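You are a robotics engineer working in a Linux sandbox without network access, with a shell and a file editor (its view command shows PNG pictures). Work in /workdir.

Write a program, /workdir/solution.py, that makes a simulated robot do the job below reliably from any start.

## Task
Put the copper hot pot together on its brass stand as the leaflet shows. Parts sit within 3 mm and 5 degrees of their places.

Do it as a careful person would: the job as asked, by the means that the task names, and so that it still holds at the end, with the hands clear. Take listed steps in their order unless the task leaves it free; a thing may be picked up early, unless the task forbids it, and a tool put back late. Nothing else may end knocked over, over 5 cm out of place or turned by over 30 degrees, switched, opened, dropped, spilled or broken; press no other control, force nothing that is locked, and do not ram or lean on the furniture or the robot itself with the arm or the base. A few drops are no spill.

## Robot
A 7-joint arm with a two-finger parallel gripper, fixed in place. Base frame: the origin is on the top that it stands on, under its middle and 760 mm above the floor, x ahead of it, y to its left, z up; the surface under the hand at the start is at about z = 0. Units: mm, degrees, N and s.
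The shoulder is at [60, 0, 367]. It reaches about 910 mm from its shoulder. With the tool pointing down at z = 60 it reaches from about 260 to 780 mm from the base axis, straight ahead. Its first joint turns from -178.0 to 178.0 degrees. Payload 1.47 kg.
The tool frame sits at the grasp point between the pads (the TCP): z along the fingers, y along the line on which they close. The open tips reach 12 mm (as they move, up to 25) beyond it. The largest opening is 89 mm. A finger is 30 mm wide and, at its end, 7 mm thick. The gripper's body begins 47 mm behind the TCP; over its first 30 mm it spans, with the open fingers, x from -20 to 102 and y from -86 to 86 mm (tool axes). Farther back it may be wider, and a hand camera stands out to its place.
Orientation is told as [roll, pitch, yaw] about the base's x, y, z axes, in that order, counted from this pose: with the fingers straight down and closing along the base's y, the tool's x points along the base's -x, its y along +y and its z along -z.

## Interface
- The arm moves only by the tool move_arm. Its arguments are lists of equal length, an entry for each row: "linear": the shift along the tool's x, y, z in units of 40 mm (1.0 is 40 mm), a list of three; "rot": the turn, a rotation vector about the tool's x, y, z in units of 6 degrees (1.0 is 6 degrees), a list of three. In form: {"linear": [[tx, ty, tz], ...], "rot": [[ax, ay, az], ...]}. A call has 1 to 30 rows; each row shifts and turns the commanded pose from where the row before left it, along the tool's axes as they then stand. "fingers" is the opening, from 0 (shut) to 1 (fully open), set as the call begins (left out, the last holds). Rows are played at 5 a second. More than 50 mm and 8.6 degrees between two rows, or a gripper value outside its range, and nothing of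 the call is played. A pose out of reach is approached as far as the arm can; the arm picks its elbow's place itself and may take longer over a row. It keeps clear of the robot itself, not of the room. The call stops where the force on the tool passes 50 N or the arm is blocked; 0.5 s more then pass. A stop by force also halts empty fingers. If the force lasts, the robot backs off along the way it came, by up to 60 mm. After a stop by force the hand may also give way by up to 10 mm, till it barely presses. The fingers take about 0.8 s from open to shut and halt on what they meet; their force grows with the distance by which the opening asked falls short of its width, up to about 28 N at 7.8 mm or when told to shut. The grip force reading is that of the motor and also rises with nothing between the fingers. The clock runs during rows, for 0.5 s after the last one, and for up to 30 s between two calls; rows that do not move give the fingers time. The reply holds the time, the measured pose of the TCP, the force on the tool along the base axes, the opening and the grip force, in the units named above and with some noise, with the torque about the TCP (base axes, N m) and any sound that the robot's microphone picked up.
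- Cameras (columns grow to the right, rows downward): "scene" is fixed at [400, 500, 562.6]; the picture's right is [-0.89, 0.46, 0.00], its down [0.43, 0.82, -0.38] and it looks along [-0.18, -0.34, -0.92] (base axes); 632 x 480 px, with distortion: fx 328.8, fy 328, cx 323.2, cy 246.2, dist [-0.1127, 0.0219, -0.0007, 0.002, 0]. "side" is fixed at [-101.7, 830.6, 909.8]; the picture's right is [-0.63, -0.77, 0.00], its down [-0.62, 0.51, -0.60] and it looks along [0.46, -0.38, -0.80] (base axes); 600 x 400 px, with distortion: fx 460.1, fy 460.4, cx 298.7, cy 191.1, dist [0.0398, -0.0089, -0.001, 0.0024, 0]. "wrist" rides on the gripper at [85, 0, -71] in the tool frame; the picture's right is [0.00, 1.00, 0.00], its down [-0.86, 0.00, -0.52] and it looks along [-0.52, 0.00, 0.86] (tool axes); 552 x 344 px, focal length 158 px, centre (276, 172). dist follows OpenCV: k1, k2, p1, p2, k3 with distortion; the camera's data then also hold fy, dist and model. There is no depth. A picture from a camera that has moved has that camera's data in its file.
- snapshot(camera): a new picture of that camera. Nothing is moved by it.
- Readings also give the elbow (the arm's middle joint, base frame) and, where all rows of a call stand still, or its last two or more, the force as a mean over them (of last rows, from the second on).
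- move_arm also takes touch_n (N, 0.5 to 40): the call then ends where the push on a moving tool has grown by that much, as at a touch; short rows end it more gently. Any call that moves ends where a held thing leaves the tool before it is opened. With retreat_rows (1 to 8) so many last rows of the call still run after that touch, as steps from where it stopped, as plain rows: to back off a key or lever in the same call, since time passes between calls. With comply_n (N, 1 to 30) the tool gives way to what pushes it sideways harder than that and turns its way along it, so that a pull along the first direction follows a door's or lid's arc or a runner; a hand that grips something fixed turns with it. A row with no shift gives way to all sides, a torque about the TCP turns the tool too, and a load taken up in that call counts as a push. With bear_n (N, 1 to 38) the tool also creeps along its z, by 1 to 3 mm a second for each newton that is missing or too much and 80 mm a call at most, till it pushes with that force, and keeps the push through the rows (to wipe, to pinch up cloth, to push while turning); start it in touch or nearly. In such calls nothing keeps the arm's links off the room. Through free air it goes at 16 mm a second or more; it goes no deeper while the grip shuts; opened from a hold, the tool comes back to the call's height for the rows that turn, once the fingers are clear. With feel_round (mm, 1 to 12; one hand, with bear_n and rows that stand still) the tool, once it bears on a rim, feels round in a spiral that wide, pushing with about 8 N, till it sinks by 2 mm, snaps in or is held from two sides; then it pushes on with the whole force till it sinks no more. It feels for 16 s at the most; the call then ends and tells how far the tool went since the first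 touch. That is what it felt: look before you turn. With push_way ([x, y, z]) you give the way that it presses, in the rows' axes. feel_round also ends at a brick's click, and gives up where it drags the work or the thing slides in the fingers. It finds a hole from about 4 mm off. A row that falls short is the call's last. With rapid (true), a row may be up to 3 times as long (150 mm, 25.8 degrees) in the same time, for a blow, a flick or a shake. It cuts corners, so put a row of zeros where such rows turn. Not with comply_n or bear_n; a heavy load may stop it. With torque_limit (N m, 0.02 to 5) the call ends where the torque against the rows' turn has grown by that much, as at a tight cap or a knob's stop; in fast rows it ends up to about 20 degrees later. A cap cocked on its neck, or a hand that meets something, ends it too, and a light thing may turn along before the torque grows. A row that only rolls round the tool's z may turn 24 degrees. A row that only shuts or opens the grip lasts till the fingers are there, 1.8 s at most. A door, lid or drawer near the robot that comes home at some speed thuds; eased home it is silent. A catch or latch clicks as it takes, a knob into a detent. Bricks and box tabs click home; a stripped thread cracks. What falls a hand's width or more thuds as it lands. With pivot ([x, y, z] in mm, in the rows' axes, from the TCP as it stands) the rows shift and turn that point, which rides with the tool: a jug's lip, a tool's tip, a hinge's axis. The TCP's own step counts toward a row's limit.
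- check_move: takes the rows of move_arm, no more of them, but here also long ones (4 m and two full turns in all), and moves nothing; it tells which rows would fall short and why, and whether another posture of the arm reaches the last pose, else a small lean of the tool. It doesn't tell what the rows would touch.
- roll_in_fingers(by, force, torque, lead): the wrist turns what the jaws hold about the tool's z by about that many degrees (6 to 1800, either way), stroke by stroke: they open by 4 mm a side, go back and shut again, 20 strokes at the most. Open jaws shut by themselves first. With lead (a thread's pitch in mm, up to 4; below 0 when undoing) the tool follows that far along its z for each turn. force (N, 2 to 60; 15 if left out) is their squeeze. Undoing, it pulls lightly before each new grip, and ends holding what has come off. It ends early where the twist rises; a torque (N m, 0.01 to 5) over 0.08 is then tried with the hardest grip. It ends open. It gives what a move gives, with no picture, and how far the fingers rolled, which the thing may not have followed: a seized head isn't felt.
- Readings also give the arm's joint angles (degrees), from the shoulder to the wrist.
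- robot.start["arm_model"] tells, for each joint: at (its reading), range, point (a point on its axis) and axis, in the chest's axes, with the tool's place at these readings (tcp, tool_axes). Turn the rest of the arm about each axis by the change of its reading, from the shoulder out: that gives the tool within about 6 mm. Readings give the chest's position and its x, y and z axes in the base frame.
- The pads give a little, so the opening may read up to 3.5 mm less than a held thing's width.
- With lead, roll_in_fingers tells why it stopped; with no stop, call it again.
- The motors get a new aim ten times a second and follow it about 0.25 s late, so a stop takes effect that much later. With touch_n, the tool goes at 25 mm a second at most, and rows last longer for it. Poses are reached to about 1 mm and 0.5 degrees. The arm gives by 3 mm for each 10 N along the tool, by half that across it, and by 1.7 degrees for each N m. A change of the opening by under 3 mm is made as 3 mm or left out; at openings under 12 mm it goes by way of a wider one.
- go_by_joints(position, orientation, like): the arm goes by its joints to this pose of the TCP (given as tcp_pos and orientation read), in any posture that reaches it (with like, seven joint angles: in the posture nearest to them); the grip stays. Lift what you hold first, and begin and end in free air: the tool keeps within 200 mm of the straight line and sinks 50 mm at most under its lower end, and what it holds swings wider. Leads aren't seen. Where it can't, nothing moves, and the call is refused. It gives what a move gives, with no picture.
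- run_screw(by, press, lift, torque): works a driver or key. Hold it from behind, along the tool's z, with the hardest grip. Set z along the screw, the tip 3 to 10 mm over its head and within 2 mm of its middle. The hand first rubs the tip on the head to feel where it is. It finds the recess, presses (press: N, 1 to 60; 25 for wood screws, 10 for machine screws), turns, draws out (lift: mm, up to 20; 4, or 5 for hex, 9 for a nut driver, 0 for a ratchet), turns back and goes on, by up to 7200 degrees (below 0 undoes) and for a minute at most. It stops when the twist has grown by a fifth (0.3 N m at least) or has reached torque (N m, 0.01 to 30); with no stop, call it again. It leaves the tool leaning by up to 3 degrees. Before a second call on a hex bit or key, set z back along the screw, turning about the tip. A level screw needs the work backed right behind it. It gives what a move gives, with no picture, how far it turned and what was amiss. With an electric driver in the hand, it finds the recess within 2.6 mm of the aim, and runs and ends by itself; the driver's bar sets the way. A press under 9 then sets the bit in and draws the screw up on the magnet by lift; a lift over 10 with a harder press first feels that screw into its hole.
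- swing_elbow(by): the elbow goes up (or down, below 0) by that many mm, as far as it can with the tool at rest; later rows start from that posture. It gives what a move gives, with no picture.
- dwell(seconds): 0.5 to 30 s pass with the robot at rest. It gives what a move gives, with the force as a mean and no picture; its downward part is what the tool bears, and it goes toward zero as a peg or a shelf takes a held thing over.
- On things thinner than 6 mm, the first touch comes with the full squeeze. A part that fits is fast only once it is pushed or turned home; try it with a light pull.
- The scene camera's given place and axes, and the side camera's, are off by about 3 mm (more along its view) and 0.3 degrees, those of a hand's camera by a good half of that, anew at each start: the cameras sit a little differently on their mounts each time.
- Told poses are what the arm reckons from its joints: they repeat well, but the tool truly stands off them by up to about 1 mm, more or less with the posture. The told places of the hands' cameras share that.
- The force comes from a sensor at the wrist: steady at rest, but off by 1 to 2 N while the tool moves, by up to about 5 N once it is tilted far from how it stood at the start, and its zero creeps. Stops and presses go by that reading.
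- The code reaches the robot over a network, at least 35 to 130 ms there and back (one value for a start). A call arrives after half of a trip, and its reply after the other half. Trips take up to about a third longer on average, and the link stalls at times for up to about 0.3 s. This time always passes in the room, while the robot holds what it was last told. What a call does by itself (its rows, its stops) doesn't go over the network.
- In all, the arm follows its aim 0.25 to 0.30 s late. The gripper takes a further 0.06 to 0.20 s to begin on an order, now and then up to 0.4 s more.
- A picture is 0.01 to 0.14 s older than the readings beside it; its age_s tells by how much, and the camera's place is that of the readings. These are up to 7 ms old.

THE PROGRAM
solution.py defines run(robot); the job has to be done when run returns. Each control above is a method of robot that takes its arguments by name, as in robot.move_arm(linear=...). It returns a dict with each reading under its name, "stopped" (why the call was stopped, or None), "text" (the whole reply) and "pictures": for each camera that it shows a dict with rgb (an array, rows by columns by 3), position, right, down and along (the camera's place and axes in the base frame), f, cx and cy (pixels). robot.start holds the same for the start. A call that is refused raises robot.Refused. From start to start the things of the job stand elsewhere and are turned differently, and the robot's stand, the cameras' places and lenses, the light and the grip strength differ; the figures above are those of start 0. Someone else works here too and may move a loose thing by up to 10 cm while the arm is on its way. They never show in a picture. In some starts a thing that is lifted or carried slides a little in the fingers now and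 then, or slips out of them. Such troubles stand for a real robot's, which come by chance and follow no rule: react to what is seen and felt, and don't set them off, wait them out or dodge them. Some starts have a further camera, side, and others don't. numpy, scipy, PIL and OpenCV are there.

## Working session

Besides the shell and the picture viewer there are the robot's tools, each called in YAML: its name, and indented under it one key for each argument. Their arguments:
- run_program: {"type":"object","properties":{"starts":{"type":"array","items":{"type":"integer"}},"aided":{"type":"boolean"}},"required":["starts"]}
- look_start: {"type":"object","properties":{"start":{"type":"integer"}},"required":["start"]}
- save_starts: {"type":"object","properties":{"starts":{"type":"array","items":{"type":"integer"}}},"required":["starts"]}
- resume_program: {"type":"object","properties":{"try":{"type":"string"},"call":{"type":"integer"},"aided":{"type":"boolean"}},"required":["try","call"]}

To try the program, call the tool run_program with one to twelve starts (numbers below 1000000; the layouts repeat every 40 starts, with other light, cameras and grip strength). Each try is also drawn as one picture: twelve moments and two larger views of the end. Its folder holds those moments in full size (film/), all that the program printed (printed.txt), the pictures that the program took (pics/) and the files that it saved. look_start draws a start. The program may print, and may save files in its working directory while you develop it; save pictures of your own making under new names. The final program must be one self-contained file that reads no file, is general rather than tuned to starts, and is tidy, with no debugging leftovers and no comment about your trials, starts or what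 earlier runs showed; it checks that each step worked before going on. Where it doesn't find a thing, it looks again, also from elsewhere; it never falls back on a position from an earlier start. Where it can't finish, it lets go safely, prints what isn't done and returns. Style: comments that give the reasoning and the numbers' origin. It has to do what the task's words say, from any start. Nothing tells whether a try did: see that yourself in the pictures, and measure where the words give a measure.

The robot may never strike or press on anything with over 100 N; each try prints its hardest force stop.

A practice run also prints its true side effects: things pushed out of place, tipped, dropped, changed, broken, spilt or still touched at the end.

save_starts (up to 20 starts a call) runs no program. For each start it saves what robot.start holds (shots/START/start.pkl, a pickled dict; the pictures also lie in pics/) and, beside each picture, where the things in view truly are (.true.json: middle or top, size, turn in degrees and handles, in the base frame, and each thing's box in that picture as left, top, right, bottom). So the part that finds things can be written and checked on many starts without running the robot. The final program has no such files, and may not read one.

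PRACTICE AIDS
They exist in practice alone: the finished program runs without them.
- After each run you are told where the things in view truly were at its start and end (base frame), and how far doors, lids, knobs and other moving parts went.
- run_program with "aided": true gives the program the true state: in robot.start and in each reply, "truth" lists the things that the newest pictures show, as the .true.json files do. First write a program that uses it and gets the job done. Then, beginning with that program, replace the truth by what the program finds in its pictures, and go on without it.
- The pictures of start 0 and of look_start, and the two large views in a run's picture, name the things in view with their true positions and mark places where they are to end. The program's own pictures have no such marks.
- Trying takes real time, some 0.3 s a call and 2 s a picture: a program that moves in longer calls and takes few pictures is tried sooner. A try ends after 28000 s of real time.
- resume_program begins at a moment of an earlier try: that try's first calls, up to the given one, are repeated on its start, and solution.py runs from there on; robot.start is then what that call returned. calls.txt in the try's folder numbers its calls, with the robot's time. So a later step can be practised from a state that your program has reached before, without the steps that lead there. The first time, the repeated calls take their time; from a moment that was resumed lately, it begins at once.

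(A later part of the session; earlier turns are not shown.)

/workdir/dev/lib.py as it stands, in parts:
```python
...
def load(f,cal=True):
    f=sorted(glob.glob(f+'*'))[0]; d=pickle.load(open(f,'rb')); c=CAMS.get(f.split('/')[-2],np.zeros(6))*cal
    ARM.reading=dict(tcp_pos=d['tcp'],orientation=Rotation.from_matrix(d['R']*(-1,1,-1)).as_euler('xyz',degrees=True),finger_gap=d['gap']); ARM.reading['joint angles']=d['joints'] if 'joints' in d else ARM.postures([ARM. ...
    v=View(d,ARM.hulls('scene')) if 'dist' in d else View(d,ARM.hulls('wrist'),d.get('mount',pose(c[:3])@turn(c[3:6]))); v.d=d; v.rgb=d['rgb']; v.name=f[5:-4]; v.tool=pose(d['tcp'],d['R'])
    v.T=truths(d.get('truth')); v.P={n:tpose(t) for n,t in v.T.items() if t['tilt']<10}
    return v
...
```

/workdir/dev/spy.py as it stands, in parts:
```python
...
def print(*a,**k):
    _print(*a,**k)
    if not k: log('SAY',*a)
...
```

run_program:
  starts: [352,353,354,355,356,357,358,359,360,361,362,363]

```text
start 352: the program ran to its end; ended at 510 s after 210 calls; force stops 0; side effects: none; picture: runs/048_start352/film.png
truly, at the start (base frame, mm): steel fuel cup middle [714.0, -182.0, 15.0], turned 41.0 degrees; black flame ring middle [511.0, 205.0, 10.0], turned -14.0 degrees; copper chimney pot middle [553.0, -141.0, 56.0], turned 137.0 degrees; steel divider middle [397.0, 234.0, 27.0], turned -50.0 degrees; steel divider middle [360.0, 204.0, 27.0], turned 130.0 degrees; copper ring lid middle [227.0, 110.0, 19.0], turned -63.0 degrees; brass flue middle [322.0, 376.0, 33.0], turned -36.0 degrees; damper cap middle [274.0, 271.0, 15.0], turned -138.0 degrees; leaflet middle [335.0, -331.0, 133.0], turned 122.0 degrees; brass burner stand middle [460.0, 41.0, 29.0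], turned 130.0 degrees
truly, at the end (base frame, mm): steel fuel cup middle [460.0, 41.0, 23.0], turned 69.0 degrees; black flame ring middle [459.0, 41.0, 40.0], turned -35.0 degrees; copper chimney pot middle [459.0, 41.0, 106.0], turned 129.0 degrees; steel divider middle [427.0, 80.0, 83.0], turned 129.0 degrees; steel divider middle [490.0, 3.0, 83.0], turned -51.0 degrees; copper ring lid middle [459.0, 42.0, 123.0], turned -52.0 degrees; brass flue middle [459.0, 41.0, 183.0], turned -88.0 degrees; damper cap middle [459.0, 41.0, 223.0], turned -173.0 degrees; brass burner stand middle [460.0, 41.0, 29.0], turned 130.0 degrees; divider rack middle [379.0, 219.0, 9.0], turned 130.0 degrees
The pot has slid by 1 mm in the fingers.
The flue has slid by 1 mm in the fingers.
The hot pot is put together.

start 353: the program ran to its end; ended at 557 s after 240 calls; force stops 0; side effects: none; picture: runs/048_start353/film.png
truly, at the start (base frame, mm): steel fuel cup middle [654.0, -38.0, 15.0], turned -47.0 degrees; black flame ring middle [716.0, 56.0, 10.0], turned -113.0 degrees; copper chimney pot middle [766.0, -177.0, 56.0], turned -83.0 degrees; steel divider middle [555.0, 271.0, 27.0], turned -52.0 degrees; steel divider middle [517.0, 241.0, 27.0], turned 128.0 degrees; copper ring lid middle [285.0, 215.0, 19.0], turned -164.0 degrees; brass flue middle [446.0, 378.0, 33.0], turned -133.0 degrees; damper cap middle [361.0, 363.0, 15.0], turned -95.0 degrees; divider rack middle [536.0, 256.0, 9.0], turned 128.0 degrees
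truly, at the end (base frame, mm): steel fuel cup middle [531.0, 41.0, 23.0], turned -37.0 degrees; black flame ring middle [531.0, 41.0, 40.0], turned -102.0 degrees; copper chimney pot middle [530.0, 41.0, 106.0], turned -50.0 degrees; steel divider middle [562.0, 3.0, 83.0], turned -50.0 degrees; steel divider middle [498.0, 79.0, 83.0], turned 130.0 degrees; copper ring lid middle [532.0, 41.0, 123.0], turned 130.0 degrees; brass flue middle [530.0, 40.0, 183.0], turned -170.0 degrees; damper cap middle [530.0, 40.0, 223.0], turned -130.0 degrees; brass burner stand middle [530.0, 41.0, 29.0], turned 130.0 degrees; divider rack middle [535.0, 256.0, 9.0], turned 128.0 degrees
Setback with the ring: the ring isn't between the fingers.
The cap has slid by 3 mm in the fingers.
The hot pot is put together.

start 354: the program ran to its end; ended at 725 s after 292 calls; force stops 0; side effects: none; picture: runs/048_start354/film.png
truly, at the start (base frame, mm): steel fuel cup middle [754.0, -41.0, 15.0], turned 118.0 degrees; black flame ring middle [843.0, -125.0, 10.0], turned -166.0 degrees; copper chimney pot middle [686.0, -219.0, 56.0], turned 30.0 degrees; steel divider middle [568.0, 253.0, 27.0], turned -51.0 degrees; steel divider middle [530.0, 223.0, 27.0], turned 129.0 degrees; copper ring lid middle [308.0, 189.0, 19.0], turned 93.0 degrees; brass flue middle [474.0, 342.0, 33.0], turned -145.0 degrees; damper cap middle [392.0, 360.0, 15.0], turned -47.0 degrees; brass burner stand middle [530.0, 41.0, 29.0], turned 130.0 degrees; divider rack middle [549.0, 238.0, 9.0], turned 129.0 degrees; leaflet middle [338.0, -329.0, 133.0], turned 121.0 degrees
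truly, at the end (base frame, mm): steel fuel cup middle [531.0, 41.0, 23.0], turned 145.0 degrees; black flame ring middle [531.0, 42.0, 40.0], turned -126.0 degrees; copper chimney pot middle [530.0, 42.0, 106.0], turned 131.0 degrees; steel divider middle [497.0, 80.0, 83.0], turned 131.0 degrees; steel divider middle [562.0, 4.0, 83.0], turned -49.0 degrees; copper ring lid middle [531.0, 41.0, 123.0], turned 131.0 degrees; brass flue middle [530.0, 42.0, 183.0], turned -179.0 degrees; damper cap middle [529.0, 43.0, 223.0], turned -82.0 degrees; brass burner stand middle [530.0, 41.0, 29.0], turned 130.0 degrees; divider rack middle [549.0, 237.0, 9.0], turned 129.0 degrees
Setback with the second divider: the held thing left the tool.
The hot pot is put together.

start 355: the program ran to its end; ended at 560 s after 239 calls; force stops 0; side effects: none; picture: runs/048_start355/film.png
truly, at the start (base frame, mm): steel fuel cup middle [714.0, 27.0, 15.0], turned -167.0 degrees; black flame ring middle [644.0, -63.0, 10.0], turned -47.0 degrees; copper chimney pot middle [711.0, -241.0, 56.0], turned -55.0 degrees; steel divider middle [529.0, 251.0, 27.0], turned -66.0 degrees; steel divider middle [486.0, 231.0, 27.0], turned 114.0 degrees; copper ring lid middle [233.0, 104.0, 19.0], turned 28.0 degrees; brass flue middle [406.0, 339.0, 33.0], turned -143.0 degrees; damper cap middle [614.0, 193.0, 15.0], turned -82.0 degrees; divider rack middle [507.0, 241.0, 9.0], turned 114.0 degrees; brass burner stand middle [530.0, 41.0, 29.0], turned 130.0 degrees
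truly, at the end (base frame, mm): steel fuel cup middle [531.0, 41.0, 23.0], turned -158.0 degrees; black flame ring middle [531.0, 41.0, 40.0], turned -52.0 degrees; copper chimney pot middle [531.0, 41.0, 106.0], turned -52.0 degrees; steel divider middle [499.0, 81.0, 83.0], turned 129.0 degrees; steel divider middle [562.0, 2.0, 83.0], turned -52.0 degrees; copper ring lid middle [532.0, 40.0, 123.0], turned -52.0 degrees; brass flue middle [531.0, 41.0, 183.0], turned 180.0 degrees; damper cap middle [532.0, 41.0, 223.0], turned -83.0 degrees; brass burner stand middle [530.0, 41.0, 29.0], turned 130.0 degrees; divider rack middle [507.0, 240.0, 9.0], turned 115.0 degrees
The cup has slid by 8 mm in the fingers.
The pot has slid by 6 mm in the fingers.
The lid has slid by 6 mm in the fingers.
Setback with the cap: the cap isn't between the fingers.
The hot pot is put together.

start 356: the program ran to its end; ended at 551 s after 248 calls; force stops 0; side effects: none; picture: runs/048_start356/film.png
truly, at the start (base frame, mm): steel fuel cup middle [761.0, 162.0, 15.0], turned -158.0 degrees; black flame ring middle [876.0, 44.0, 10.0], turned 138.0 degrees; copper chimney pot middle [740.0, -87.0, 56.0], turned 148.0 degrees; steel divider middle [612.0, 336.0, 27.0], turned -33.0 degrees; steel divider middle [586.0, 296.0, 27.0], turned 147.0 degrees; copper ring lid middle [371.0, 198.0, 19.0], turned 125.0 degrees; brass flue middle [495.0, 276.0, 33.0], turned 38.0 degrees; damper cap middle [419.0, 443.0, 15.0], turned -140.0 degrees; leaflet middle [421.0, -228.0, 133.0], turned 146.0 degrees
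truly, at the end (base frame, mm): steel fuel cup middle [602.0, 112.0, 23.0], turned -160.0 degrees; black flame ring middle [603.0, 112.0, 40.0], turned -166.0 degrees; copper chimney pot middle [602.0, 112.0, 106.0], turned 130.0 degrees; steel divider middle [634.0, 74.0, 83.0], turned -50.0 degrees; steel divider middle [570.0, 150.0, 83.0], turned 130.0 degrees; copper ring lid middle [602.0, 112.0, 123.0], turned 130.0 degrees; brass flue middle [602.0, 111.0, 183.0], turned 18.0 degrees; damper cap middle [603.0, 111.0, 223.0], turned -175.0 degrees; brass burner stand middle [601.0, 112.0, 29.0], turned 130.0 degrees; divider rack middle [597.0, 314.0, 9.0], turned 147.0 degrees
The cup has slid by 7 mm in the fingers.
The ring has slid by 2 mm in the fingers.
The hot pot is put together.

start 357: the program ran to its end; ended at 585 s after 254 calls; force stops 0; side effects: none; picture: runs/048_start357/film.png
truly, at the start (base frame, mm): steel fuel cup middle [758.0, 137.0, 15.0], turned -124.0 degrees; black flame ring middle [886.0, 25.0, 10.0], turned -90.0 degrees; copper chimney pot middle [776.0, -109.0, 56.0], turned 147.0 degrees; steel divider middle [598.0, 290.0, 27.0], turned -77.0 degrees; steel divider middle [552.0, 279.0, 27.0], turned 103.0 degrees; copper ring lid middle [366.0, 167.0, 19.0], turned 154.0 degrees; brass flue middle [349.0, 396.0, 33.0], turned -101.0 degrees; damper cap middle [466.0, 368.0, 15.0], turned 150.0 degrees; divider rack middle [575.0, 285.0, 9.0], turned 103.0 degrees
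truly, at the end (base frame, mm): steel fuel cup middle [602.0, 112.0, 23.0], turned -129.0 degrees; black flame ring middle [602.0, 113.0, 40.0], turned -20.0 degrees; copper chimney pot middle [600.0, 112.0, 106.0], turned 130.0 degrees; steel divider middle [633.0, 73.0, 83.0], turned -50.0 degrees; steel divider middle [569.0, 151.0, 83.0], turned 129.0 degrees; copper ring lid middle [601.0, 113.0, 123.0], turned 129.0 degrees; brass flue middle [601.0, 112.0, 183.0], turned -152.0 degrees; damper cap middle [601.0, 112.0, 223.0], turned 114.0 degrees; brass burner stand middle [601.0, 112.0, 29.0], turned 130.0 degrees; divider rack middle [575.0, 285.0, 9.0], turned 104.0 degrees
The ring has slid by 2 mm in the fingers.
The hot pot is put together.

start 358: the program ran to its end; ended at 1039 s after 431 calls; force stops 0; side effects: none; picture: runs/048_start358/film.png
truly, at the start (base frame, mm): steel fuel cup middle [351.0, 326.0, 15.0], turned 11.0 degrees; black flame ring middle [533.0, 597.0, 10.0], turned -97.0 degrees; copper chimney pot middle [618.0, 436.0, 56.0], turned -78.0 degrees; steel divider middle [245.0, 681.0, 27.0], turned -14.0 degrees; steel divider middle [233.0, 634.0, 27.0], turned 166.0 degrees; copper ring lid middle [50.0, 474.0, 19.0], turned -148.0 degrees; brass flue middle [215.0, 395.0, 33.0], turned 25.0 degrees; damper cap middle [98.0, 671.0, 15.0], turned -76.0 degrees; brass burner stand middle [346.0, 504.0, 29.0], turned 175.0 degrees; leaflet middle [471.0, 133.0, 133.0], turned 172.0 degrees; divider rack middle [239.0, 658.0, 9.0], turned 166.0 degrees
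truly, at the end (base frame, mm): steel fuel cup middle [345.0, 504.0, 23.0], turned 20.0 degrees; black flame ring middle [345.0, 504.0, 40.0], turned -87.0 degrees; copper chimney pot middle [346.0, 504.0, 106.0], turned -6.0 degrees; steel divider middle [297.0, 509.0, 83.0], turned 175.0 degrees; steel divider middle [395.0, 499.0, 83.0], turned -5.0 degrees; copper ring lid middle [347.0, 505.0, 123.0], turned 174.0 degrees; brass flue middle [347.0, 504.0, 183.0], turned -12.0 degrees; damper cap middle [347.0, 504.0, 223.0], turned -111.0 degrees; brass burner stand middle [346.0, 504.0, 29.0], turned 175.0 degrees; divider rack middle [238.0, 653.0, 9.0], turned 165.0 degrees
The pot has slid by 2 mm in the fingers.
Setback with the first divider: the held thing left the tool.
The hot pot is put together.

start 359: the program ran to its end; ended at 494 s after 211 calls; force stops 0; side effects: none; picture: runs/048_start359/film.png
truly, at the start (base frame, mm): steel fuel cup middle [429.0, -513.0, 15.0], turned -40.0 degrees; black flame ring middle [386.0, -665.0, 10.0], turned 12.0 degrees; copper chimney pot middle [238.0, -510.0, 56.0], turned 88.0 degrees; steel divider middle [457.0, -129.0, 27.0], turned -98.0 degrees; steel divider middle [409.0, -123.0, 27.0], turned 82.0 degrees; copper ring lid middle [253.0, -41.0, 19.0], turned 153.0 degrees; brass flue middle [449.0, -295.0, 33.0], turned -124.0 degrees; damper cap middle [429.0, 55.0, 15.0], turned -150.0 degrees; divider rack middle [433.0, -126.0, 9.0], turned 82.0 degrees; brass burner stand middle [304.0, -296.0, 29.0], turned 85.0 degrees
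truly, at the end (base frame, mm): steel fuel cup middle [304.0, -296.0, 23.0], turned -30.0 degrees; black flame ring middle [303.0, -295.0, 40.0], turned 23.0 degrees; copper chimney pot middle [305.0, -296.0, 106.0], turned 85.0 degrees; steel divider middle [309.0, -246.0, 83.0], turned 86.0 degrees; steel divider middle [300.0, -347.0, 83.0], turned -95.0 degrees; copper ring lid middle [304.0, -298.0, 123.0], turned 85.0 degrees; brass flue middle [304.0, -296.0, 183.0], turned -171.0 degrees; damper cap middle [304.0, -296.0, 223.0], turned 145.0 degrees; brass burner stand middle [304.0, -296.0, 29.0], turned 85.0 degrees; divider rack middle [431.0, -126.0, 9.0], turned 82.0 degrees
The flue has slid by 2 mm in the fingers.
The hot pot is put together.

start 360: the program ran to its end; ended at 493 s after 212 calls; force stops 0; side effects: none; picture: runs/048_start360/film.png
truly, at the start (base frame, mm): steel fuel cup middle [477.0, 539.0, 15.0], turned 91.0 degrees; black flame ring middle [607.0, 538.0, 10.0], turned 108.0 degrees; copper chimney pot middle [578.0, 330.0, 56.0], turned 172.0 degrees; steel divider middle [215.0, 578.0, 27.0], turned -13.0 degrees; steel divider middle [204.0, 532.0, 27.0], turned 167.0 degrees; copper ring lid middle [98.0, 348.0, 19.0], turned 64.0 degrees; brass flue middle [113.0, 535.0, 33.0], turned 174.0 degrees; damper cap middle [298.0, 560.0, 15.0], turned 4.0 degrees; leaflet middle [481.0, 40.0, 133.0], turned 177.0 degrees; brass burner stand middle [346.0, 404.0, 29.0], turned 175.0 degrees
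truly, at the end (base frame, mm): steel fuel cup middle [346.0, 404.0, 23.0], turned 101.0 degrees; black flame ring middle [346.0, 403.0, 40.0], turned 117.0 degrees; copper chimney pot middle [346.0, 404.0, 106.0], turned 176.0 degrees; steel divider middle [396.0, 400.0, 83.0], turned -4.0 degrees; steel divider middle [296.0, 408.0, 83.0], turned 176.0 degrees; copper ring lid middle [346.0, 405.0, 123.0], turned -4.0 degrees; brass flue middle [346.0, 405.0, 183.0], turned 139.0 degrees; damper cap middle [346.0, 405.0, 223.0], turned -46.0 degrees; brass burner stand middle [346.0, 404.0, 29.0], turned 175.0 degrees; divider rack middle [209.0, 555.0, 9.0], turned 167.0 degrees
The pot has moved by 64 mm.
The hot pot is put together.

start 361: the program ran to its end; ended at 506 s after 212 calls; force stops 0; side effects: none; picture: runs/048_start361/film.png
truly, at the start (base frame, mm): steel fuel cup middle [601.0, -106.0, 15.0], turned 38.0 degrees; black flame ring middle [712.0, 56.0, 10.0], turned -97.0 degrees; copper chimney pot middle [796.0, -154.0, 56.0], turned -128.0 degrees; steel divider middle [563.0, 248.0, 27.0], turned -73.0 degrees; steel divider middle [517.0, 234.0, 27.0], turned 107.0 degrees; copper ring lid middle [311.0, 202.0, 19.0], turned 154.0 degrees; brass flue middle [600.0, 160.0, 33.0], turned -116.0 degrees; damper cap middle [433.0, 414.0, 15.0], turned -163.0 degrees; leaflet middle [385.0, -239.0, 133.0], turned 138.0 degrees; brass burner stand middle [530.0, 41.0, 29.0], turned 130.0 degrees
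truly, at the end (base frame, mm): steel fuel cup middle [531.0, 42.0, 23.0], turned 63.0 degrees; black flame ring middle [530.0, 42.0, 40.0], turned -57.0 degrees; copper chimney pot middle [531.0, 40.0, 106.0], turned -50.0 degrees; steel divider middle [499.0, 78.0, 83.0], turned 129.0 degrees; steel divider middle [563.0, 2.0, 83.0], turned -51.0 degrees; copper ring lid middle [531.0, 41.0, 123.0], turned 130.0 degrees; brass flue middle [531.0, 41.0, 183.0], turned -170.0 degrees; damper cap middle [531.0, 42.0, 223.0], turned 162.0 degrees; brass burner stand middle [530.0, 41.0, 29.0], turned 130.0 degrees; divider rack middle [540.0, 241.0, 9.0], turned 107.0 degrees; leaflet middle [385.0, -239.0, 133.0], turned 138.0 degrees
The hot pot is put together.

start 362: the program ran to its end; ended at 482 s after 211 calls; force stops 0; side effects: none; picture: runs/048_start362/film.png
truly, at the start (base frame, mm): steel fuel cup middle [439.0, -570.0, 15.0], turned 93.0 degrees; black flame ring middle [399.0, -443.0, 10.0], turned 36.0 degrees; copper chimney pot middle [260.0, -587.0, 56.0], turned 85.0 degrees; steel divider middle [470.0, -177.0, 27.0], turned -109.0 degrees; steel divider middle [424.0, -161.0, 27.0], turned 71.0 degrees; copper ring lid middle [256.0, -89.0, 19.0], turned -97.0 degrees; brass flue middle [436.0, -273.0, 33.0], turned -162.0 degrees; damper cap middle [486.0, -31.0, 15.0], turned 116.0 degrees; brass burner stand middle [304.0, -296.0, 29.0], turned 85.0 degrees; divider rack middle [447.0, -169.0, 9.0], turned 71.0 degrees
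truly, at the end (base frame, mm): steel fuel cup middle [305.0, -295.0, 23.0], turned 103.0 degrees; black flame ring middle [305.0, -295.0, 40.0], turned 91.0 degrees; copper chimney pot middle [304.0, -296.0, 106.0], turned 85.0 degrees; steel divider middle [300.0, -346.0, 83.0], turned -95.0 degrees; steel divider middle [308.0, -246.0, 83.0], turned 86.0 degrees; copper ring lid middle [305.0, -296.0, 123.0], turned -95.0 degrees; brass flue middle [304.0, -297.0, 183.0], turned 147.0 degrees; damper cap middle [304.0, -297.0, 223.0], turned 65.0 degrees; brass burner stand middle [304.0, -296.0, 29.0], turned 85.0 degrees; divider rack middle [446.0, -169.0, 9.0], turned 72.0 degrees
The hot pot is put together.

start 363: the program ran to its end; ended at 504 s after 212 calls; force stops 0; side effects: none; picture: runs/048_start363/film.png
truly, at the start (base frame, mm): steel fuel cup middle [674.0, 105.0, 15.0], turned -19.0 degrees; black flame ring middle [627.0, -57.0, 10.0], turned 65.0 degrees; copper chimney pot middle [692.0, -201.0, 56.0], turned 131.0 degrees; steel divider middle [515.0, 232.0, 27.0], turned -29.0 degrees; steel divider middle [492.0, 190.0, 27.0], turned 151.0 degrees; copper ring lid middle [260.0, 167.0, 19.0], turned -45.0 degrees; brass flue middle [404.0, 288.0, 33.0], turned 118.0 degrees; damper cap middle [617.0, 149.0, 15.0], turned -137.0 degrees; leaflet middle [372.0, -281.0, 133.0], turned 123.0 degrees; brass burner stand middle [530.0, 41.0, 29.0], turned 130.0 degrees
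truly, at the end (base frame, mm): steel fuel cup middle [530.0, 42.0, 23.0], turned -24.0 degrees; black flame ring middle [531.0, 41.0, 40.0], turned 149.0 degrees; copper chimney pot middle [531.0, 40.0, 106.0], turned 130.0 degrees; steel divider middle [498.0, 79.0, 83.0], turned 130.0 degrees; steel divider middle [564.0, 1.0, 83.0], turned -50.0 degrees; copper ring lid middle [532.0, 40.0, 123.0], turned -51.0 degrees; brass flue middle [531.0, 40.0, 183.0], turned 82.0 degrees; damper cap middle [531.0, 40.0, 223.0], turned -157.0 degrees; brass burner stand middle [530.0, 41.0, 29.0], turned 130.0 degrees; divider rack middle [504.0, 212.0, 9.0], turned 151.0 degrees; leaflet middle [372.0, -281.0, 133.0], turned 123.0 degrees
The flue has slid by 1 mm in the fingers.
The hot pot is put together.
```

View /workdir/runs/048_start358/film.png

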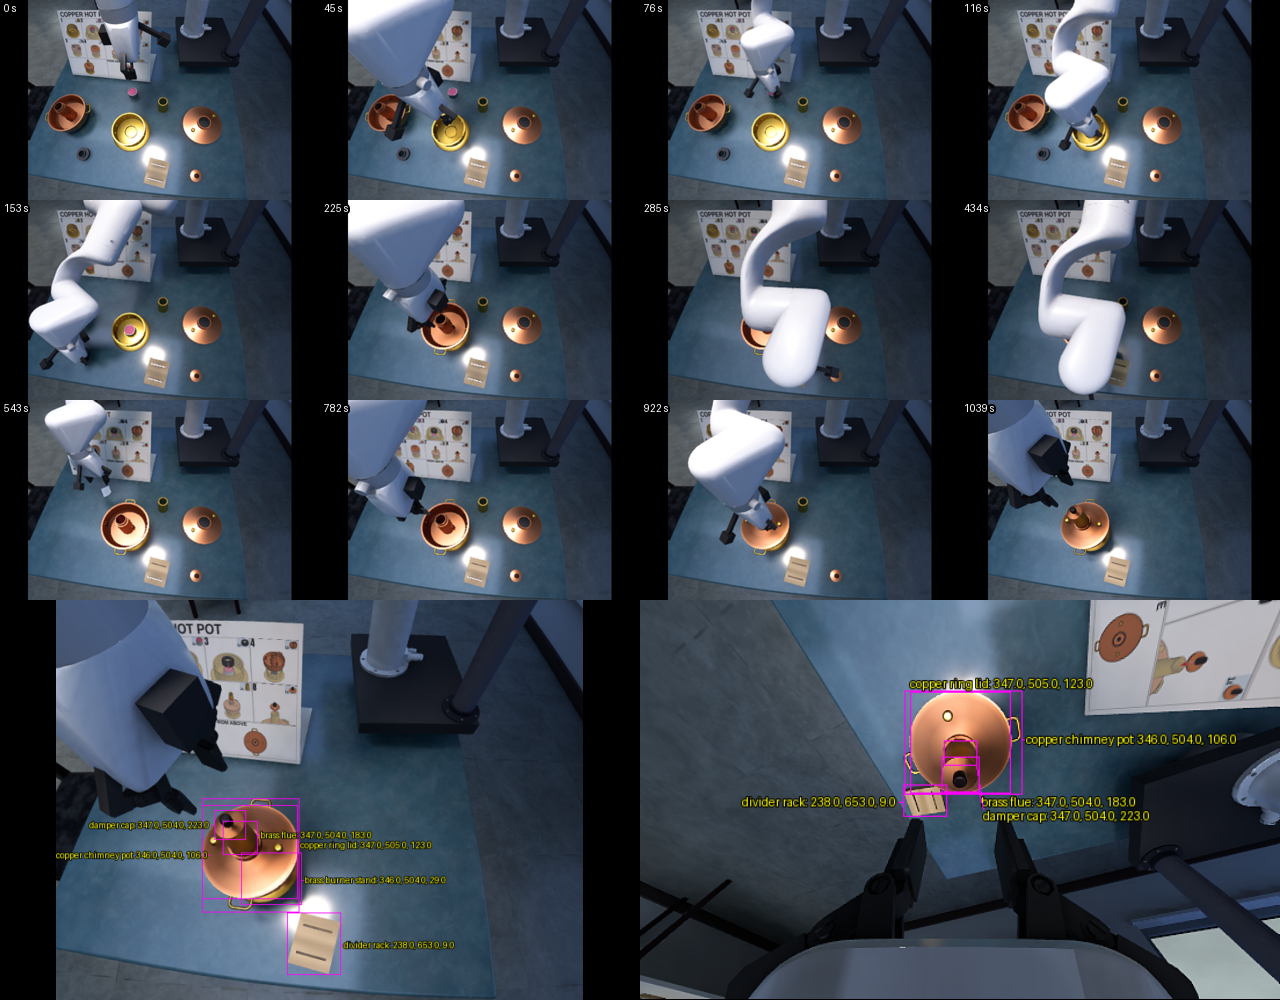

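run_program:
  starts: [364,365,366,367,368,369,370,371,372,373,374,375]

```text
start 364: the program ran to its end; ended at 624 s after 271 calls; force stops 0; side effects: none; picture: runs/049_start364/film.png
truly, at the start (base frame, mm): steel fuel cup middle [373.0, 643.0, 15.0], turned -68.0 degrees; black flame ring middle [546.0, 638.0, 10.0], turned 74.0 degrees; copper chimney pot middle [603.0, 433.0, 56.0], turned -175.0 degrees; steel divider middle [215.0, 680.0, 27.0], turned 10.0 degrees; steel divider middle [224.0, 632.0, 27.0], turned -170.0 degrees; copper ring lid middle [29.0, 413.0, 19.0], turned -155.0 degrees; brass flue middle [74.0, 595.0, 33.0], turned -148.0 degrees; damper cap middle [247.0, 360.0, 15.0], turned 107.0 degrees; brass burner stand middle [346.0, 504.0, 29.0], turned 175.0 degrees; leaflet middle [424.0, 177.0, 133.0], turned -171.0 degrees; divider rack middle [220.0, 656.0, 9.0], turned -170.0 degrees
truly, at the end (base frame, mm): steel fuel cup middle [346.0, 504.0, 23.0], turned -90.0 degrees; black flame ring middle [346.0, 505.0, 40.0], turned 83.0 degrees; copper chimney pot middle [347.0, 504.0, 106.0], turned 175.0 degrees; steel divider middle [298.0, 508.0, 83.0], turned 175.0 degrees; steel divider middle [398.0, 500.0, 83.0], turned -5.0 degrees; copper ring lid middle [347.0, 505.0, 123.0], turned 175.0 degrees; brass flue middle [347.0, 504.0, 183.0], turned 176.0 degrees; damper cap middle [347.0, 505.0, 223.0], turned 61.0 degrees; brass burner stand middle [346.0, 504.0, 29.0], turned 175.0 degrees; divider rack middle [219.0, 657.0, 9.0], turned -170.0 degrees; leaflet middle [424.0, 177.0, 133.0], turned -171.0 degrees
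The cup has moved by 65 mm.
Setback with the second divider: the held thing left the tool.
The hot pot is put together.

start 365: the program ran to its end; ended at 557 s after 240 calls; force stops 0; side effects: none; picture: runs/049_start365/film.png
truly, at the start (base frame, mm): steel fuel cup middle [691.0, 89.0, 15.0], turned -31.0 degrees; black flame ring middle [745.0, 10.0, 10.0], turned -52.0 degrees; copper chimney pot middle [739.0, -189.0, 56.0], turned -50.0 degrees; steel divider middle [526.0, 233.0, 27.0], turned -45.0 degrees; steel divider middle [492.0, 199.0, 27.0], turned 135.0 degrees; copper ring lid middle [320.0, 274.0, 19.0], turned -114.0 degrees; brass flue middle [620.0, 184.0, 33.0], turned -106.0 degrees; damper cap middle [438.0, 404.0, 15.0], turned 154.0 degrees; leaflet middle [318.0, -257.0, 133.0], turned 127.0 degrees; brass burner stand middle [530.0, 41.0, 29.0], turned 130.0 degrees
truly, at the end (base frame, mm): steel fuel cup middle [530.0, 41.0, 23.0], turned -34.0 degrees; black flame ring middle [530.0, 41.0, 40.0], turned -42.0 degrees; copper chimney pot middle [531.0, 41.0, 106.0], turned -50.0 degrees; steel divider middle [499.0, 80.0, 83.0], turned 130.0 degrees; steel divider middle [563.0, 2.0, 83.0], turned -50.0 degrees; copper ring lid middle [532.0, 41.0, 123.0], turned 129.0 degrees; brass flue middle [532.0, 41.0, 183.0], turned -157.0 degrees; damper cap middle [532.0, 42.0, 223.0], turned 115.0 degrees; brass burner stand middle [530.0, 41.0, 29.0], turned 130.0 degrees; divider rack middle [509.0, 216.0, 9.0], turned 136.0 degrees; leaflet middle [318.0, -257.0, 133.0], turned 127.0 degrees
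Setback with the cup: the held thing left the tool.
The lid has slid by 1 mm in the fingers.
The cap has slid by 6 mm in the fingers.
The hot pot is put together.

start 366: the program ran to its end; ended at 493 s after 212 calls; force stops 0; side effects: none; picture: runs/049_start366/film.png
truly, at the start (base frame, mm): steel fuel cup middle [639.0, 155.0, 15.0], turned -96.0 degrees; black flame ring middle [775.0, -32.0, 10.0], turned 140.0 degrees; copper chimney pot middle [692.0, -197.0, 56.0], turned 109.0 degrees; steel divider middle [583.0, 228.0, 27.0], turned -52.0 degrees; steel divider middle [545.0, 198.0, 27.0], turned 128.0 degrees; copper ring lid middle [347.0, 188.0, 19.0], turned 140.0 degrees; brass flue middle [267.0, 299.0, 33.0], turned -26.0 degrees; damper cap middle [500.0, 292.0, 15.0], turned 42.0 degrees; brass burner stand middle [530.0, 41.0, 29.0], turned 130.0 degrees; divider rack middle [564.0, 213.0, 9.0], turned 128.0 degrees; leaflet middle [352.0, -287.0, 133.0], turned 135.0 degrees
truly, at the end (base frame, mm): steel fuel cup middle [530.0, 41.0, 23.0], turned -78.0 degrees; black flame ring middle [530.0, 40.0, 40.0], turned 150.0 degrees; copper chimney pot middle [530.0, 40.0, 106.0], turned 131.0 degrees; steel divider middle [561.0, 3.0, 83.0], turned -49.0 degrees; steel divider middle [497.0, 79.0, 83.0], turned 130.0 degrees; copper ring lid middle [530.0, 40.0, 123.0], turned 130.0 degrees; brass flue middle [529.0, 40.0, 183.0], turned -76.0 degrees; damper cap middle [530.0, 40.0, 223.0], turned 24.0 degrees; brass burner stand middle [530.0, 41.0, 29.0], turned 130.0 degrees; divider rack middle [562.0, 211.0, 9.0], turned 129.0 degrees; leaflet middle [352.0, -287.0, 133.0], turned 135.0 degrees
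The cup has moved by 94 mm.
The cap has slid by 3 mm in the fingers.
The hot pot is put together.

start 367: the program ran to its end; ended at 553 s after 247 calls; force stops 0; side effects: none; picture: runs/049_start367/film.png
truly, at the start (base frame, mm): steel fuel cup middle [430.0, 555.0, 15.0], turned -104.0 degrees; black flame ring middle [572.0, 514.0, 10.0], turned -159.0 degrees; copper chimney pot middle [543.0, 339.0, 56.0], turned 174.0 degrees; steel divider middle [228.0, 563.0, 27.0], turned 4.0 degrees; steel divider middle [231.0, 515.0, 27.0], turned -176.0 degrees; copper ring lid middle [84.0, 354.0, 19.0], turned 47.0 degrees; brass flue middle [94.0, 567.0, 33.0], turned -110.0 degrees; damper cap middle [6.0, 552.0, 15.0], turned -153.0 degrees; brass burner stand middle [346.0, 404.0, 29.0], turned 175.0 degrees; divider rack middle [230.0, 539.0, 9.0], turned -176.0 degrees
truly, at the end (base frame, mm): steel fuel cup middle [346.0, 404.0, 23.0], turned -109.0 degrees; black flame ring middle [346.0, 403.0, 40.0], turned -148.0 degrees; copper chimney pot middle [347.0, 403.0, 106.0], turned 175.0 degrees; steel divider middle [397.0, 399.0, 83.0], turned -5.0 degrees; steel divider middle [296.0, 408.0, 83.0], turned 175.0 degrees; copper ring lid middle [347.0, 403.0, 123.0], turned -5.0 degrees; brass flue middle [347.0, 404.0, 183.0], turned -147.0 degrees; damper cap middle [347.0, 404.0, 223.0], turned 167.0 degrees; brass burner stand middle [346.0, 404.0, 29.0], turned 175.0 degrees; divider rack middle [230.0, 538.0, 9.0], turned -176.0 degrees
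The lid has slid by 5 mm in the fingers.
The hot pot is put together.

start 368: the program ran to its end; ended at 671 s after 279 calls; force stops 0; side effects: none; picture: runs/049_start368/film.png
truly, at the start (base frame, mm): steel fuel cup middle [577.0, -641.0, 15.0], turned 121.0 degrees; black flame ring middle [602.0, -338.0, 10.0], turned -111.0 degrees; copper chimney pot middle [403.0, -583.0, 56.0], turned -112.0 degrees; steel divider middle [618.0, -226.0, 27.0], turned -90.0 degrees; steel divider middle [570.0, -226.0, 27.0], turned 90.0 degrees; copper ring lid middle [408.0, -151.0, 19.0], turned 10.0 degrees; brass flue middle [584.0, -120.0, 33.0], turned -160.0 degrees; damper cap middle [552.0, 6.0, 15.0], turned -146.0 degrees; brass burner stand middle [454.0, -346.0, 29.0], turned 85.0 degrees; divider rack middle [594.0, -226.0, 9.0], turned 90.0 degrees; leaflet middle [54.0, -473.0, 133.0], turned 74.0 degrees
truly, at the end (base frame, mm): steel fuel cup middle [455.0, -346.0, 23.0], turned 172.0 degrees; black flame ring middle [455.0, -346.0, 40.0], turned -84.0 degrees; copper chimney pot middle [455.0, -346.0, 106.0], turned -96.0 degrees; steel divider middle [449.0, -397.0, 83.0], turned -97.0 degrees; steel divider middle [460.0, -297.0, 83.0], turned 84.0 degrees; copper ring lid middle [456.0, -347.0, 123.0], turned -97.0 degrees; brass flue middle [455.0, -346.0, 183.0], turned 178.0 degrees; damper cap middle [454.0, -346.0, 223.0], turned 179.0 degrees; brass burner stand middle [454.0, -346.0, 29.0], turned 85.0 degrees; divider rack middle [595.0, -226.0, 9.0], turned 91.0 degrees
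The cup has slid by 4 mm in the fingers.
Setback with the ring: the held thing left the tool.
The pot has slid by 23 mm in the fingers.
The hot pot is put together.

start 369: the program ran to its end; ended at 476 s after 208 calls; force stops 0; side effects: none; picture: runs/049_start369/film.png
truly, at the start (base frame, mm): steel fuel cup middle [589.0, -310.0, 15.0], turned 157.0 degrees; black flame ring middle [561.0, -463.0, 10.0], turned -85.0 degrees; copper chimney pot middle [398.0, -557.0, 56.0], turned 87.0 degrees; steel divider middle [612.0, -165.0, 27.0], turned -90.0 degrees; steel divider middle [564.0, -164.0, 27.0], turned 90.0 degrees; copper ring lid middle [403.0, -13.0, 19.0], turned 99.0 degrees; brass flue middle [350.0, -163.0, 33.0], turned 47.0 degrees; damper cap middle [635.0, -3.0, 15.0], turned 14.0 degrees; brass burner stand middle [454.0, -296.0, 29.0], turned 85.0 degrees; divider rack middle [588.0, -165.0, 9.0], turned 90.0 degrees
truly, at the end (base frame, mm): steel fuel cup middle [454.0, -296.0, 23.0], turned 152.0 degrees; black flame ring middle [454.0, -296.0, 40.0], turned -75.0 degrees; copper chimney pot middle [454.0, -296.0, 106.0], turned 84.0 degrees; steel divider middle [460.0, -246.0, 83.0], turned 84.0 degrees; steel divider middle [449.0, -345.0, 83.0], turned -96.0 degrees; copper ring lid middle [455.0, -295.0, 123.0], turned 84.0 degrees; brass flue middle [454.0, -295.0, 183.0], turned 10.0 degrees; damper cap middle [454.0, -295.0, 223.0], turned -21.0 degrees; brass burner stand middle [454.0, -296.0, 29.0], turned 85.0 degrees; divider rack middle [588.0, -165.0, 9.0], turned 89.0 degrees
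The hot pot is put together.

start 370: the program ran to its end; ended at 494 s after 216 calls; force stops 0; side effects: none; picture: runs/049_start370/film.png
truly, at the start (base frame, mm): steel fuel cup middle [611.0, -79.0, 15.0], turned 6.0 degrees; black flame ring middle [827.0, -67.0, 10.0], turned 102.0 degrees; copper chimney pot middle [707.0, -208.0, 56.0], turned -37.0 degrees; steel divider middle [595.0, 203.0, 27.0], turned -58.0 degrees; steel divider middle [554.0, 177.0, 27.0], turned 122.0 degrees; copper ring lid middle [319.0, 170.0, 19.0], turned 52.0 degrees; brass flue middle [403.0, 311.0, 33.0], turned 153.0 degrees; damper cap middle [430.0, 426.0, 15.0], turned 177.0 degrees; divider rack middle [574.0, 190.0, 9.0], turned 122.0 degrees; brass burner stand middle [530.0, 41.0, 29.0], turned 130.0 degrees
truly, at the end (base frame, mm): steel fuel cup middle [530.0, 42.0, 23.0], turned 32.0 degrees; black flame ring middle [531.0, 42.0, 40.0], turned 156.0 degrees; copper chimney pot middle [530.0, 41.0, 106.0], turned -50.0 degrees; steel divider middle [563.0, 2.0, 83.0], turned -50.0 degrees; steel divider middle [498.0, 80.0, 83.0], turned 130.0 degrees; copper ring lid middle [530.0, 42.0, 123.0], turned -51.0 degrees; brass flue middle [531.0, 41.0, 183.0], turned 117.0 degrees; damper cap middle [531.0, 42.0, 223.0], turned 143.0 degrees; brass burner stand middle [530.0, 41.0, 29.0], turned 130.0 degrees; divider rack middle [574.0, 190.0, 9.0], turned 122.0 degrees; leaflet middle [384.0, -269.0, 133.0], turned 140.0 degrees
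The hot pot is put together.

start 371: the program ran to its end; ended at 510 s after 223 calls; force stops 0; side effects: none; picture: runs/049_start371/film.png
truly, at the start (base frame, mm): steel fuel cup middle [457.0, -435.0, 15.0], turned 108.0 degrees; black flame ring middle [491.0, -560.0, 10.0], turned 102.0 degrees; copper chimney pot middle [297.0, -553.0, 56.0], turned -92.0 degrees; steel divider middle [464.0, -142.0, 27.0], turned -96.0 degrees; steel divider middle [417.0, -137.0, 27.0], turned 84.0 degrees; copper ring lid middle [347.0, 47.0, 19.0], turned 81.0 degrees; brass flue middle [499.0, 47.0, 33.0], turned -59.0 degrees; damper cap middle [305.0, -113.0, 15.0], turned -91.0 degrees; leaflet middle [11.0, -407.0, 133.0], turned 71.0 degrees; brass burner stand middle [354.0, -296.0, 29.0], turned 85.0 degrees
truly, at the end (base frame, mm): steel fuel cup middle [354.0, -296.0, 23.0], turned 104.0 degrees; black flame ring middle [355.0, -296.0, 40.0], turned 96.0 degrees; copper chimney pot middle [354.0, -296.0, 106.0], turned -95.0 degrees; steel divider middle [359.0, -247.0, 83.0], turned 85.0 degrees; steel divider middle [350.0, -346.0, 83.0], turned -95.0 degrees; copper ring lid middle [354.0, -296.0, 123.0], turned 85.0 degrees; brass flue middle [354.0, -296.0, 183.0], turned -109.0 degrees; damper cap middle [355.0, -297.0, 223.0], turned -111.0 degrees; brass burner stand middle [354.0, -296.0, 29.0], turned 85.0 degrees; divider rack middle [440.0, -140.0, 9.0], turned 84.0 degrees; leaflet middle [11.0, -407.0, 133.0], turned 71.0 degrees
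The cup has slid by 1 mm in the fingers.
The hot pot is put together.

start 372: the program ran to its end; ended at 472 s after 207 calls; force stops 0; side effects: none; picture: runs/049_start372/film.png
truly, at the start (base frame, mm): steel fuel cup middle [680.0, 228.0, 15.0], turned 61.0 degrees; black flame ring middle [746.0, 152.0, 10.0], turned 58.0 degrees; copper chimney pot middle [749.0, -109.0, 56.0], turned 93.0 degrees; steel divider middle [579.0, 272.0, 27.0], turned -62.0 degrees; steel divider middle [537.0, 249.0, 27.0], turned 118.0 degrees; copper ring lid middle [331.0, 290.0, 19.0], turned 126.0 degrees; brass flue middle [494.0, 358.0, 33.0], turned 23.0 degrees; damper cap middle [411.0, 461.0, 15.0], turned 104.0 degrees; divider rack middle [558.0, 260.0, 9.0], turned 118.0 degrees
truly, at the end (base frame, mm): steel fuel cup middle [602.0, 112.0, 23.0], turned 55.0 degrees; black flame ring middle [602.0, 112.0, 40.0], turned 38.0 degrees; copper chimney pot middle [602.0, 112.0, 106.0], turned 130.0 degrees; steel divider middle [569.0, 151.0, 83.0], turned 130.0 degrees; steel divider middle [633.0, 74.0, 83.0], turned -51.0 degrees; copper ring lid middle [602.0, 112.0, 123.0], turned 130.0 degrees; brass flue middle [602.0, 113.0, 183.0], turned -13.0 degrees; damper cap middle [602.0, 113.0, 223.0], turned 54.0 degrees; brass burner stand middle [601.0, 112.0, 29.0], turned 130.0 degrees; divider rack middle [559.0, 260.0, 9.0], turned 119.0 degrees
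The cup has slid by 2 mm in the fingers.
The ring has slid by 2 mm in the fingers.
The hot pot is put together.

start 373: the program ran to its end; ended at 2842 s after 1667 calls; force stops 0; side effects: none; picture: runs/049_start373/film.png
truly, at the start (base frame, mm): steel fuel cup middle [623.0, 187.0, 15.0], turned -171.0 degrees; black flame ring middle [676.0, 100.0, 10.0], turned -47.0 degrees; copper chimney pot middle [766.0, -123.0, 56.0], turned 135.0 degrees; steel divider middle [554.0, 237.0, 27.0], turned -50.0 degrees; steel divider middle [517.0, 206.0, 27.0], turned 130.0 degrees; copper ring lid middle [239.0, 140.0, 19.0], turned 105.0 degrees; brass flue middle [477.0, 299.0, 33.0], turned 5.0 degrees; damper cap middle [413.0, 208.0, 15.0], turned 112.0 degrees; brass burner stand middle [530.0, 41.0, 29.0], turned 130.0 degrees; divider rack middle [535.0, 222.0, 9.0], turned 130.0 degrees; leaflet middle [366.0, -320.0, 133.0], turned 125.0 degrees
truly, at the end (base frame, mm): steel fuel cup middle [531.0, 41.0, 23.0], turned -161.0 degrees; black flame ring middle [531.0, 42.0, 40.0], turned 20.0 degrees; copper chimney pot middle [530.0, 40.0, 106.0], turned 133.0 degrees; steel divider middle [496.0, 77.0, 83.0], turned 133.0 degrees; steel divider middle [558.0, 0.0, 83.0], turned -48.0 degrees; copper ring lid middle [531.0, 39.0, 123.0], turned 133.0 degrees; brass flue middle [530.0, 40.0, 183.0], turned -26.0 degrees; damper cap middle [529.0, 39.0, 223.0], turned 161.0 degrees; brass burner stand middle [531.0, 41.0, 29.0], turned 130.0 degrees; divider rack middle [533.0, 221.0, 9.0], turned 128.0 degrees
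The cup has slid by 4 mm in the fingers.
The ring has slid by 3 mm in the fingers.
The ring has slid by 6 mm in the fingers.
The pot has slid by 5 mm in the fingers.
The lid has slid by 5 mm in the fingers.
The lid has slid by 5 mm in the fingers.
The flue has slid by 4 mm in the fingers.
The cap has slid by 4 mm in the fingers.
Setback with the cap: the cap doesn't go down into its place.
The cap has slid by 3 mm in the fingers.
Setback with the cap: the cap doesn't go down into its place.
The cap has slid by 33 mm in the fingers.
Setback with the cap: the cap meets nothing to rest on.
Setback with the cap: the cap doesn't go down into its place.
Setback with the cap: the cap doesn't go down into its place.
Setback with the cap: the cap doesn't go down into its place.
Setback with the cap: the cap doesn't go down into its place.
The cap has slid by 4 mm in the fingers.
Setback with the cap: the cap doesn't go down into its place.
The hot pot is put together.

start 374: the program ran to its end; ended at 605 s after 269 calls; force stops 0; side effects: none; picture: runs/049_start374/film.png
truly, at the start (base frame, mm): steel fuel cup middle [519.0, -516.0, 15.0], turned 157.0 degrees; black flame ring middle [211.0, -391.0, 10.0], turned -5.0 degrees; copper chimney pot middle [333.0, -620.0, 56.0], turned -158.0 degrees; steel divider middle [470.0, -135.0, 27.0], turned -113.0 degrees; steel divider middle [426.0, -117.0, 27.0], turned 67.0 degrees; copper ring lid middle [270.0, -107.0, 19.0], turned -158.0 degrees; brass flue middle [550.0, -293.0, 33.0], turned 108.0 degrees; damper cap middle [462.0, 35.0, 15.0], turned 11.0 degrees; brass burner stand middle [404.0, -346.0, 29.0], turned 85.0 degrees; divider rack middle [448.0, -126.0, 9.0], turned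 67.0 degrees
truly, at the end (base frame, mm): steel fuel cup middle [405.0, -345.0, 23.0], turned 153.0 degrees; black flame ring middle [405.0, -345.0, 40.0], turned 53.0 degrees; copper chimney pot middle [405.0, -346.0, 106.0], turned -96.0 degrees; steel divider middle [410.0, -296.0, 83.0], turned 85.0 degrees; steel divider middle [400.0, -395.0, 83.0], turned -95.0 degrees; copper ring lid middle [405.0, -346.0, 123.0], turned -97.0 degrees; brass flue middle [405.0, -346.0, 183.0], turned 41.0 degrees; damper cap middle [404.0, -345.0, 223.0], turned -40.0 degrees; brass burner stand middle [404.0, -346.0, 29.0], turned 85.0 degrees; divider rack middle [447.0, -126.0, 9.0], turned 68.0 degrees
The cup has slid by 2 mm in the fingers.
The flue has slid by 1 mm in the fingers.
Setback with the cap: the cap isn't between the fingers.
The cap has slid by 2 mm in the fingers.
The hot pot is put together.

start 375: the program ran to its end; ended at 538 s after 237 calls; force stops 0; side effects: none; picture: runs/049_start375/film.png
truly, at the start (base frame, mm): steel fuel cup middle [441.0, 556.0, 15.0], turned 27.0 degrees; black flame ring middle [559.0, 574.0, 10.0], turned 50.0 degrees; copper chimney pot middle [516.0, 390.0, 56.0], turned 172.0 degrees; steel divider middle [156.0, 623.0, 27.0], turned -6.0 degrees; steel divider middle [151.0, 576.0, 27.0], turned 174.0 degrees; copper ring lid middle [1.0, 413.0, 19.0], turned -169.0 degrees; brass flue middle [233.0, 313.0, 33.0], turned 5.0 degrees; damper cap middle [67.0, 622.0, 15.0], turned 157.0 degrees; divider rack middle [153.0, 599.0, 9.0], turned 174.0 degrees; brass burner stand middle [296.0, 454.0, 29.0], turned 175.0 degrees
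truly, at the end (base frame, mm): steel fuel cup middle [296.0, 454.0, 23.0], turned 23.0 degrees; black flame ring middle [297.0, 454.0, 40.0], turned 64.0 degrees; copper chimney pot middle [296.0, 455.0, 106.0], turned 175.0 degrees; steel divider middle [247.0, 459.0, 83.0], turned 175.0 degrees; steel divider middle [346.0, 451.0, 83.0], turned -5.0 degrees; copper ring lid middle [296.0, 456.0, 123.0], turned 176.0 degrees; brass flue middle [297.0, 455.0, 183.0], turned 11.0 degrees; damper cap middle [297.0, 455.0, 223.0], turned 122.0 degrees; brass burner stand middle [296.0, 454.0, 29.0], turned 175.0 degrees; divider rack middle [154.0, 600.0, 9.0], turned 173.0 degrees; leaflet middle [440.0, 146.0, 133.0], turned 177.0 degrees
Setback with the ring: the ring isn't between the fingers.
The flue has slid by 4 mm in the fingers.
The hot pot is put together.
```

```bash
cd /workdir && python - <<'E'
import json,glob,numpy as np
fs=sorted(glob.glob('runs/049_start373/pics/*_wrist.json'),key=lambda f:int(f.split('/')[-1].split('_')[0]))
T={l.split()[0]:l.split()[1] for l in open('runs/049_start373/calls.txt')}
out=[]
for f in fs[:100]:
    d=json.load(open(f)); r,dn,al=(np.array(d[k]) for k in('right','down','along'))
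    x=-.857*dn-.515*al; z=-.515*dn+.857*al; tcp=np.array(d['position'])-85*x+71*z
    k=f.split('/')[-1].split('_')[0]
    out.append(f"{k}:({tcp[0]:.0f},{tcp[1]:.0f},{tcp[2]:.0f})/{np.degrees(np.arctan2(x[1],x[0])):.0f}")
print(' '.join(out))
E
```

```text
000:(457,71,298)/-180 005:(217,432,380)/70 009:(476,194,380)/25 012:(491,-158,380)/-20 016:(253,-416,380)/-65 024:(524,43,221)/5 026:(525,43,110)/91 029:(524,44,110)/-79 031:(524,43,110)/5 035:(617,189,100)/85 039:(617,189,101)/-85 045:(621,186,39)/0 047:(621,186,39)/0 050:(525,42,100)/10 060:(526,43,98)/90 064:(526,43,105)/-80 068:(670,103,91)/100 070:(669,103,90)/-70 075:(674,99,28)/15 077:(674,99,28)/15 080:(528,41,99)/70 087:(528,40,107)/90 090:(527,40,107)/-80 096:(529,42,126)/140 098:(529,41,125)/-29 103:(528,43,59)/56 105:(528,43,60)/55 107:(527,40,99)/70 116:(528,40,107)/90 118:(528,40,107)/-80 122:(760,-119,163)/85 124:(760,-119,160)/-84 129:(766,-120,82)/-1 131:(766,-119,83)/-1 134:(526,36,168)/-5 237:(526,38,217)/90 239:(526,38,217)/-80 242:(511,207,118)/-131 246:(512,207,118)/39 251:(516,207,58)/129 253:(515,207,58)/129 256:(556,-1,237)/-52 277:(557,-1,215)/33 279:(556,-1,215)/-136 282:(548,236,119)/41 285:(548,237,119)/-129 290:(548,233,61)/-53 292:(548,233,60)/-52 294:(494,81,237)/130 313:(492,81,216)/-135 315:(492,80,215)/35 318:(492,78,215)/-135 320:(491,78,216)/35 325:(492,76,116)/130 327:(493,76,116)/130 329:(492,80,237)/130 383:(492,81,216)/-135 385:(492,81,215)/35 388:(494,79,215)/-133 390:(493,78,215)/37 395:(495,79,115)/130 397:(496,79,115)/130 399:(491,79,237)/131 414:(492,79,215)/-134 416:(492,78,215)/36 419:(494,79,215)/-134 421:(494,79,216)/36 426:(496,76,116)/130 428:(497,77,116)/130 430:(491,78,237)/131 476:(491,77,215)/-134 478:(491,77,216)/36 481:(234,141,113)/86 483:(234,142,113)/-84 487:(238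,141,50)/-1 489:(238,141,50)/-1 491:(524,40,221)/28 498:(525,39,207)/90 500:(524,40,210)/-80 503:(527,38,220)/127 505:(527,38,219)/-43 510:(528,42,154)/44 512:(528,42,155)/44 514:(526,38,222)/42 534:(526,37,209)/89 536:(526,37,209)/-80 541:(470,299,115)/116 543:(470,299,115)/-54 548:(475,301,40)/31 550:(475,300,41)/31 552:(526,38,228)/-1 578:(526,38,271)/89 580:(526,38,271)/-80 583:(408,209,106)/115 585:(407,209,107)/-55 589:(412,210,114)/115 591:(412,210,113)/-55 595:(412,210,48)/30 597:(412,210,48)/30 599:(527,37,287)/10
```

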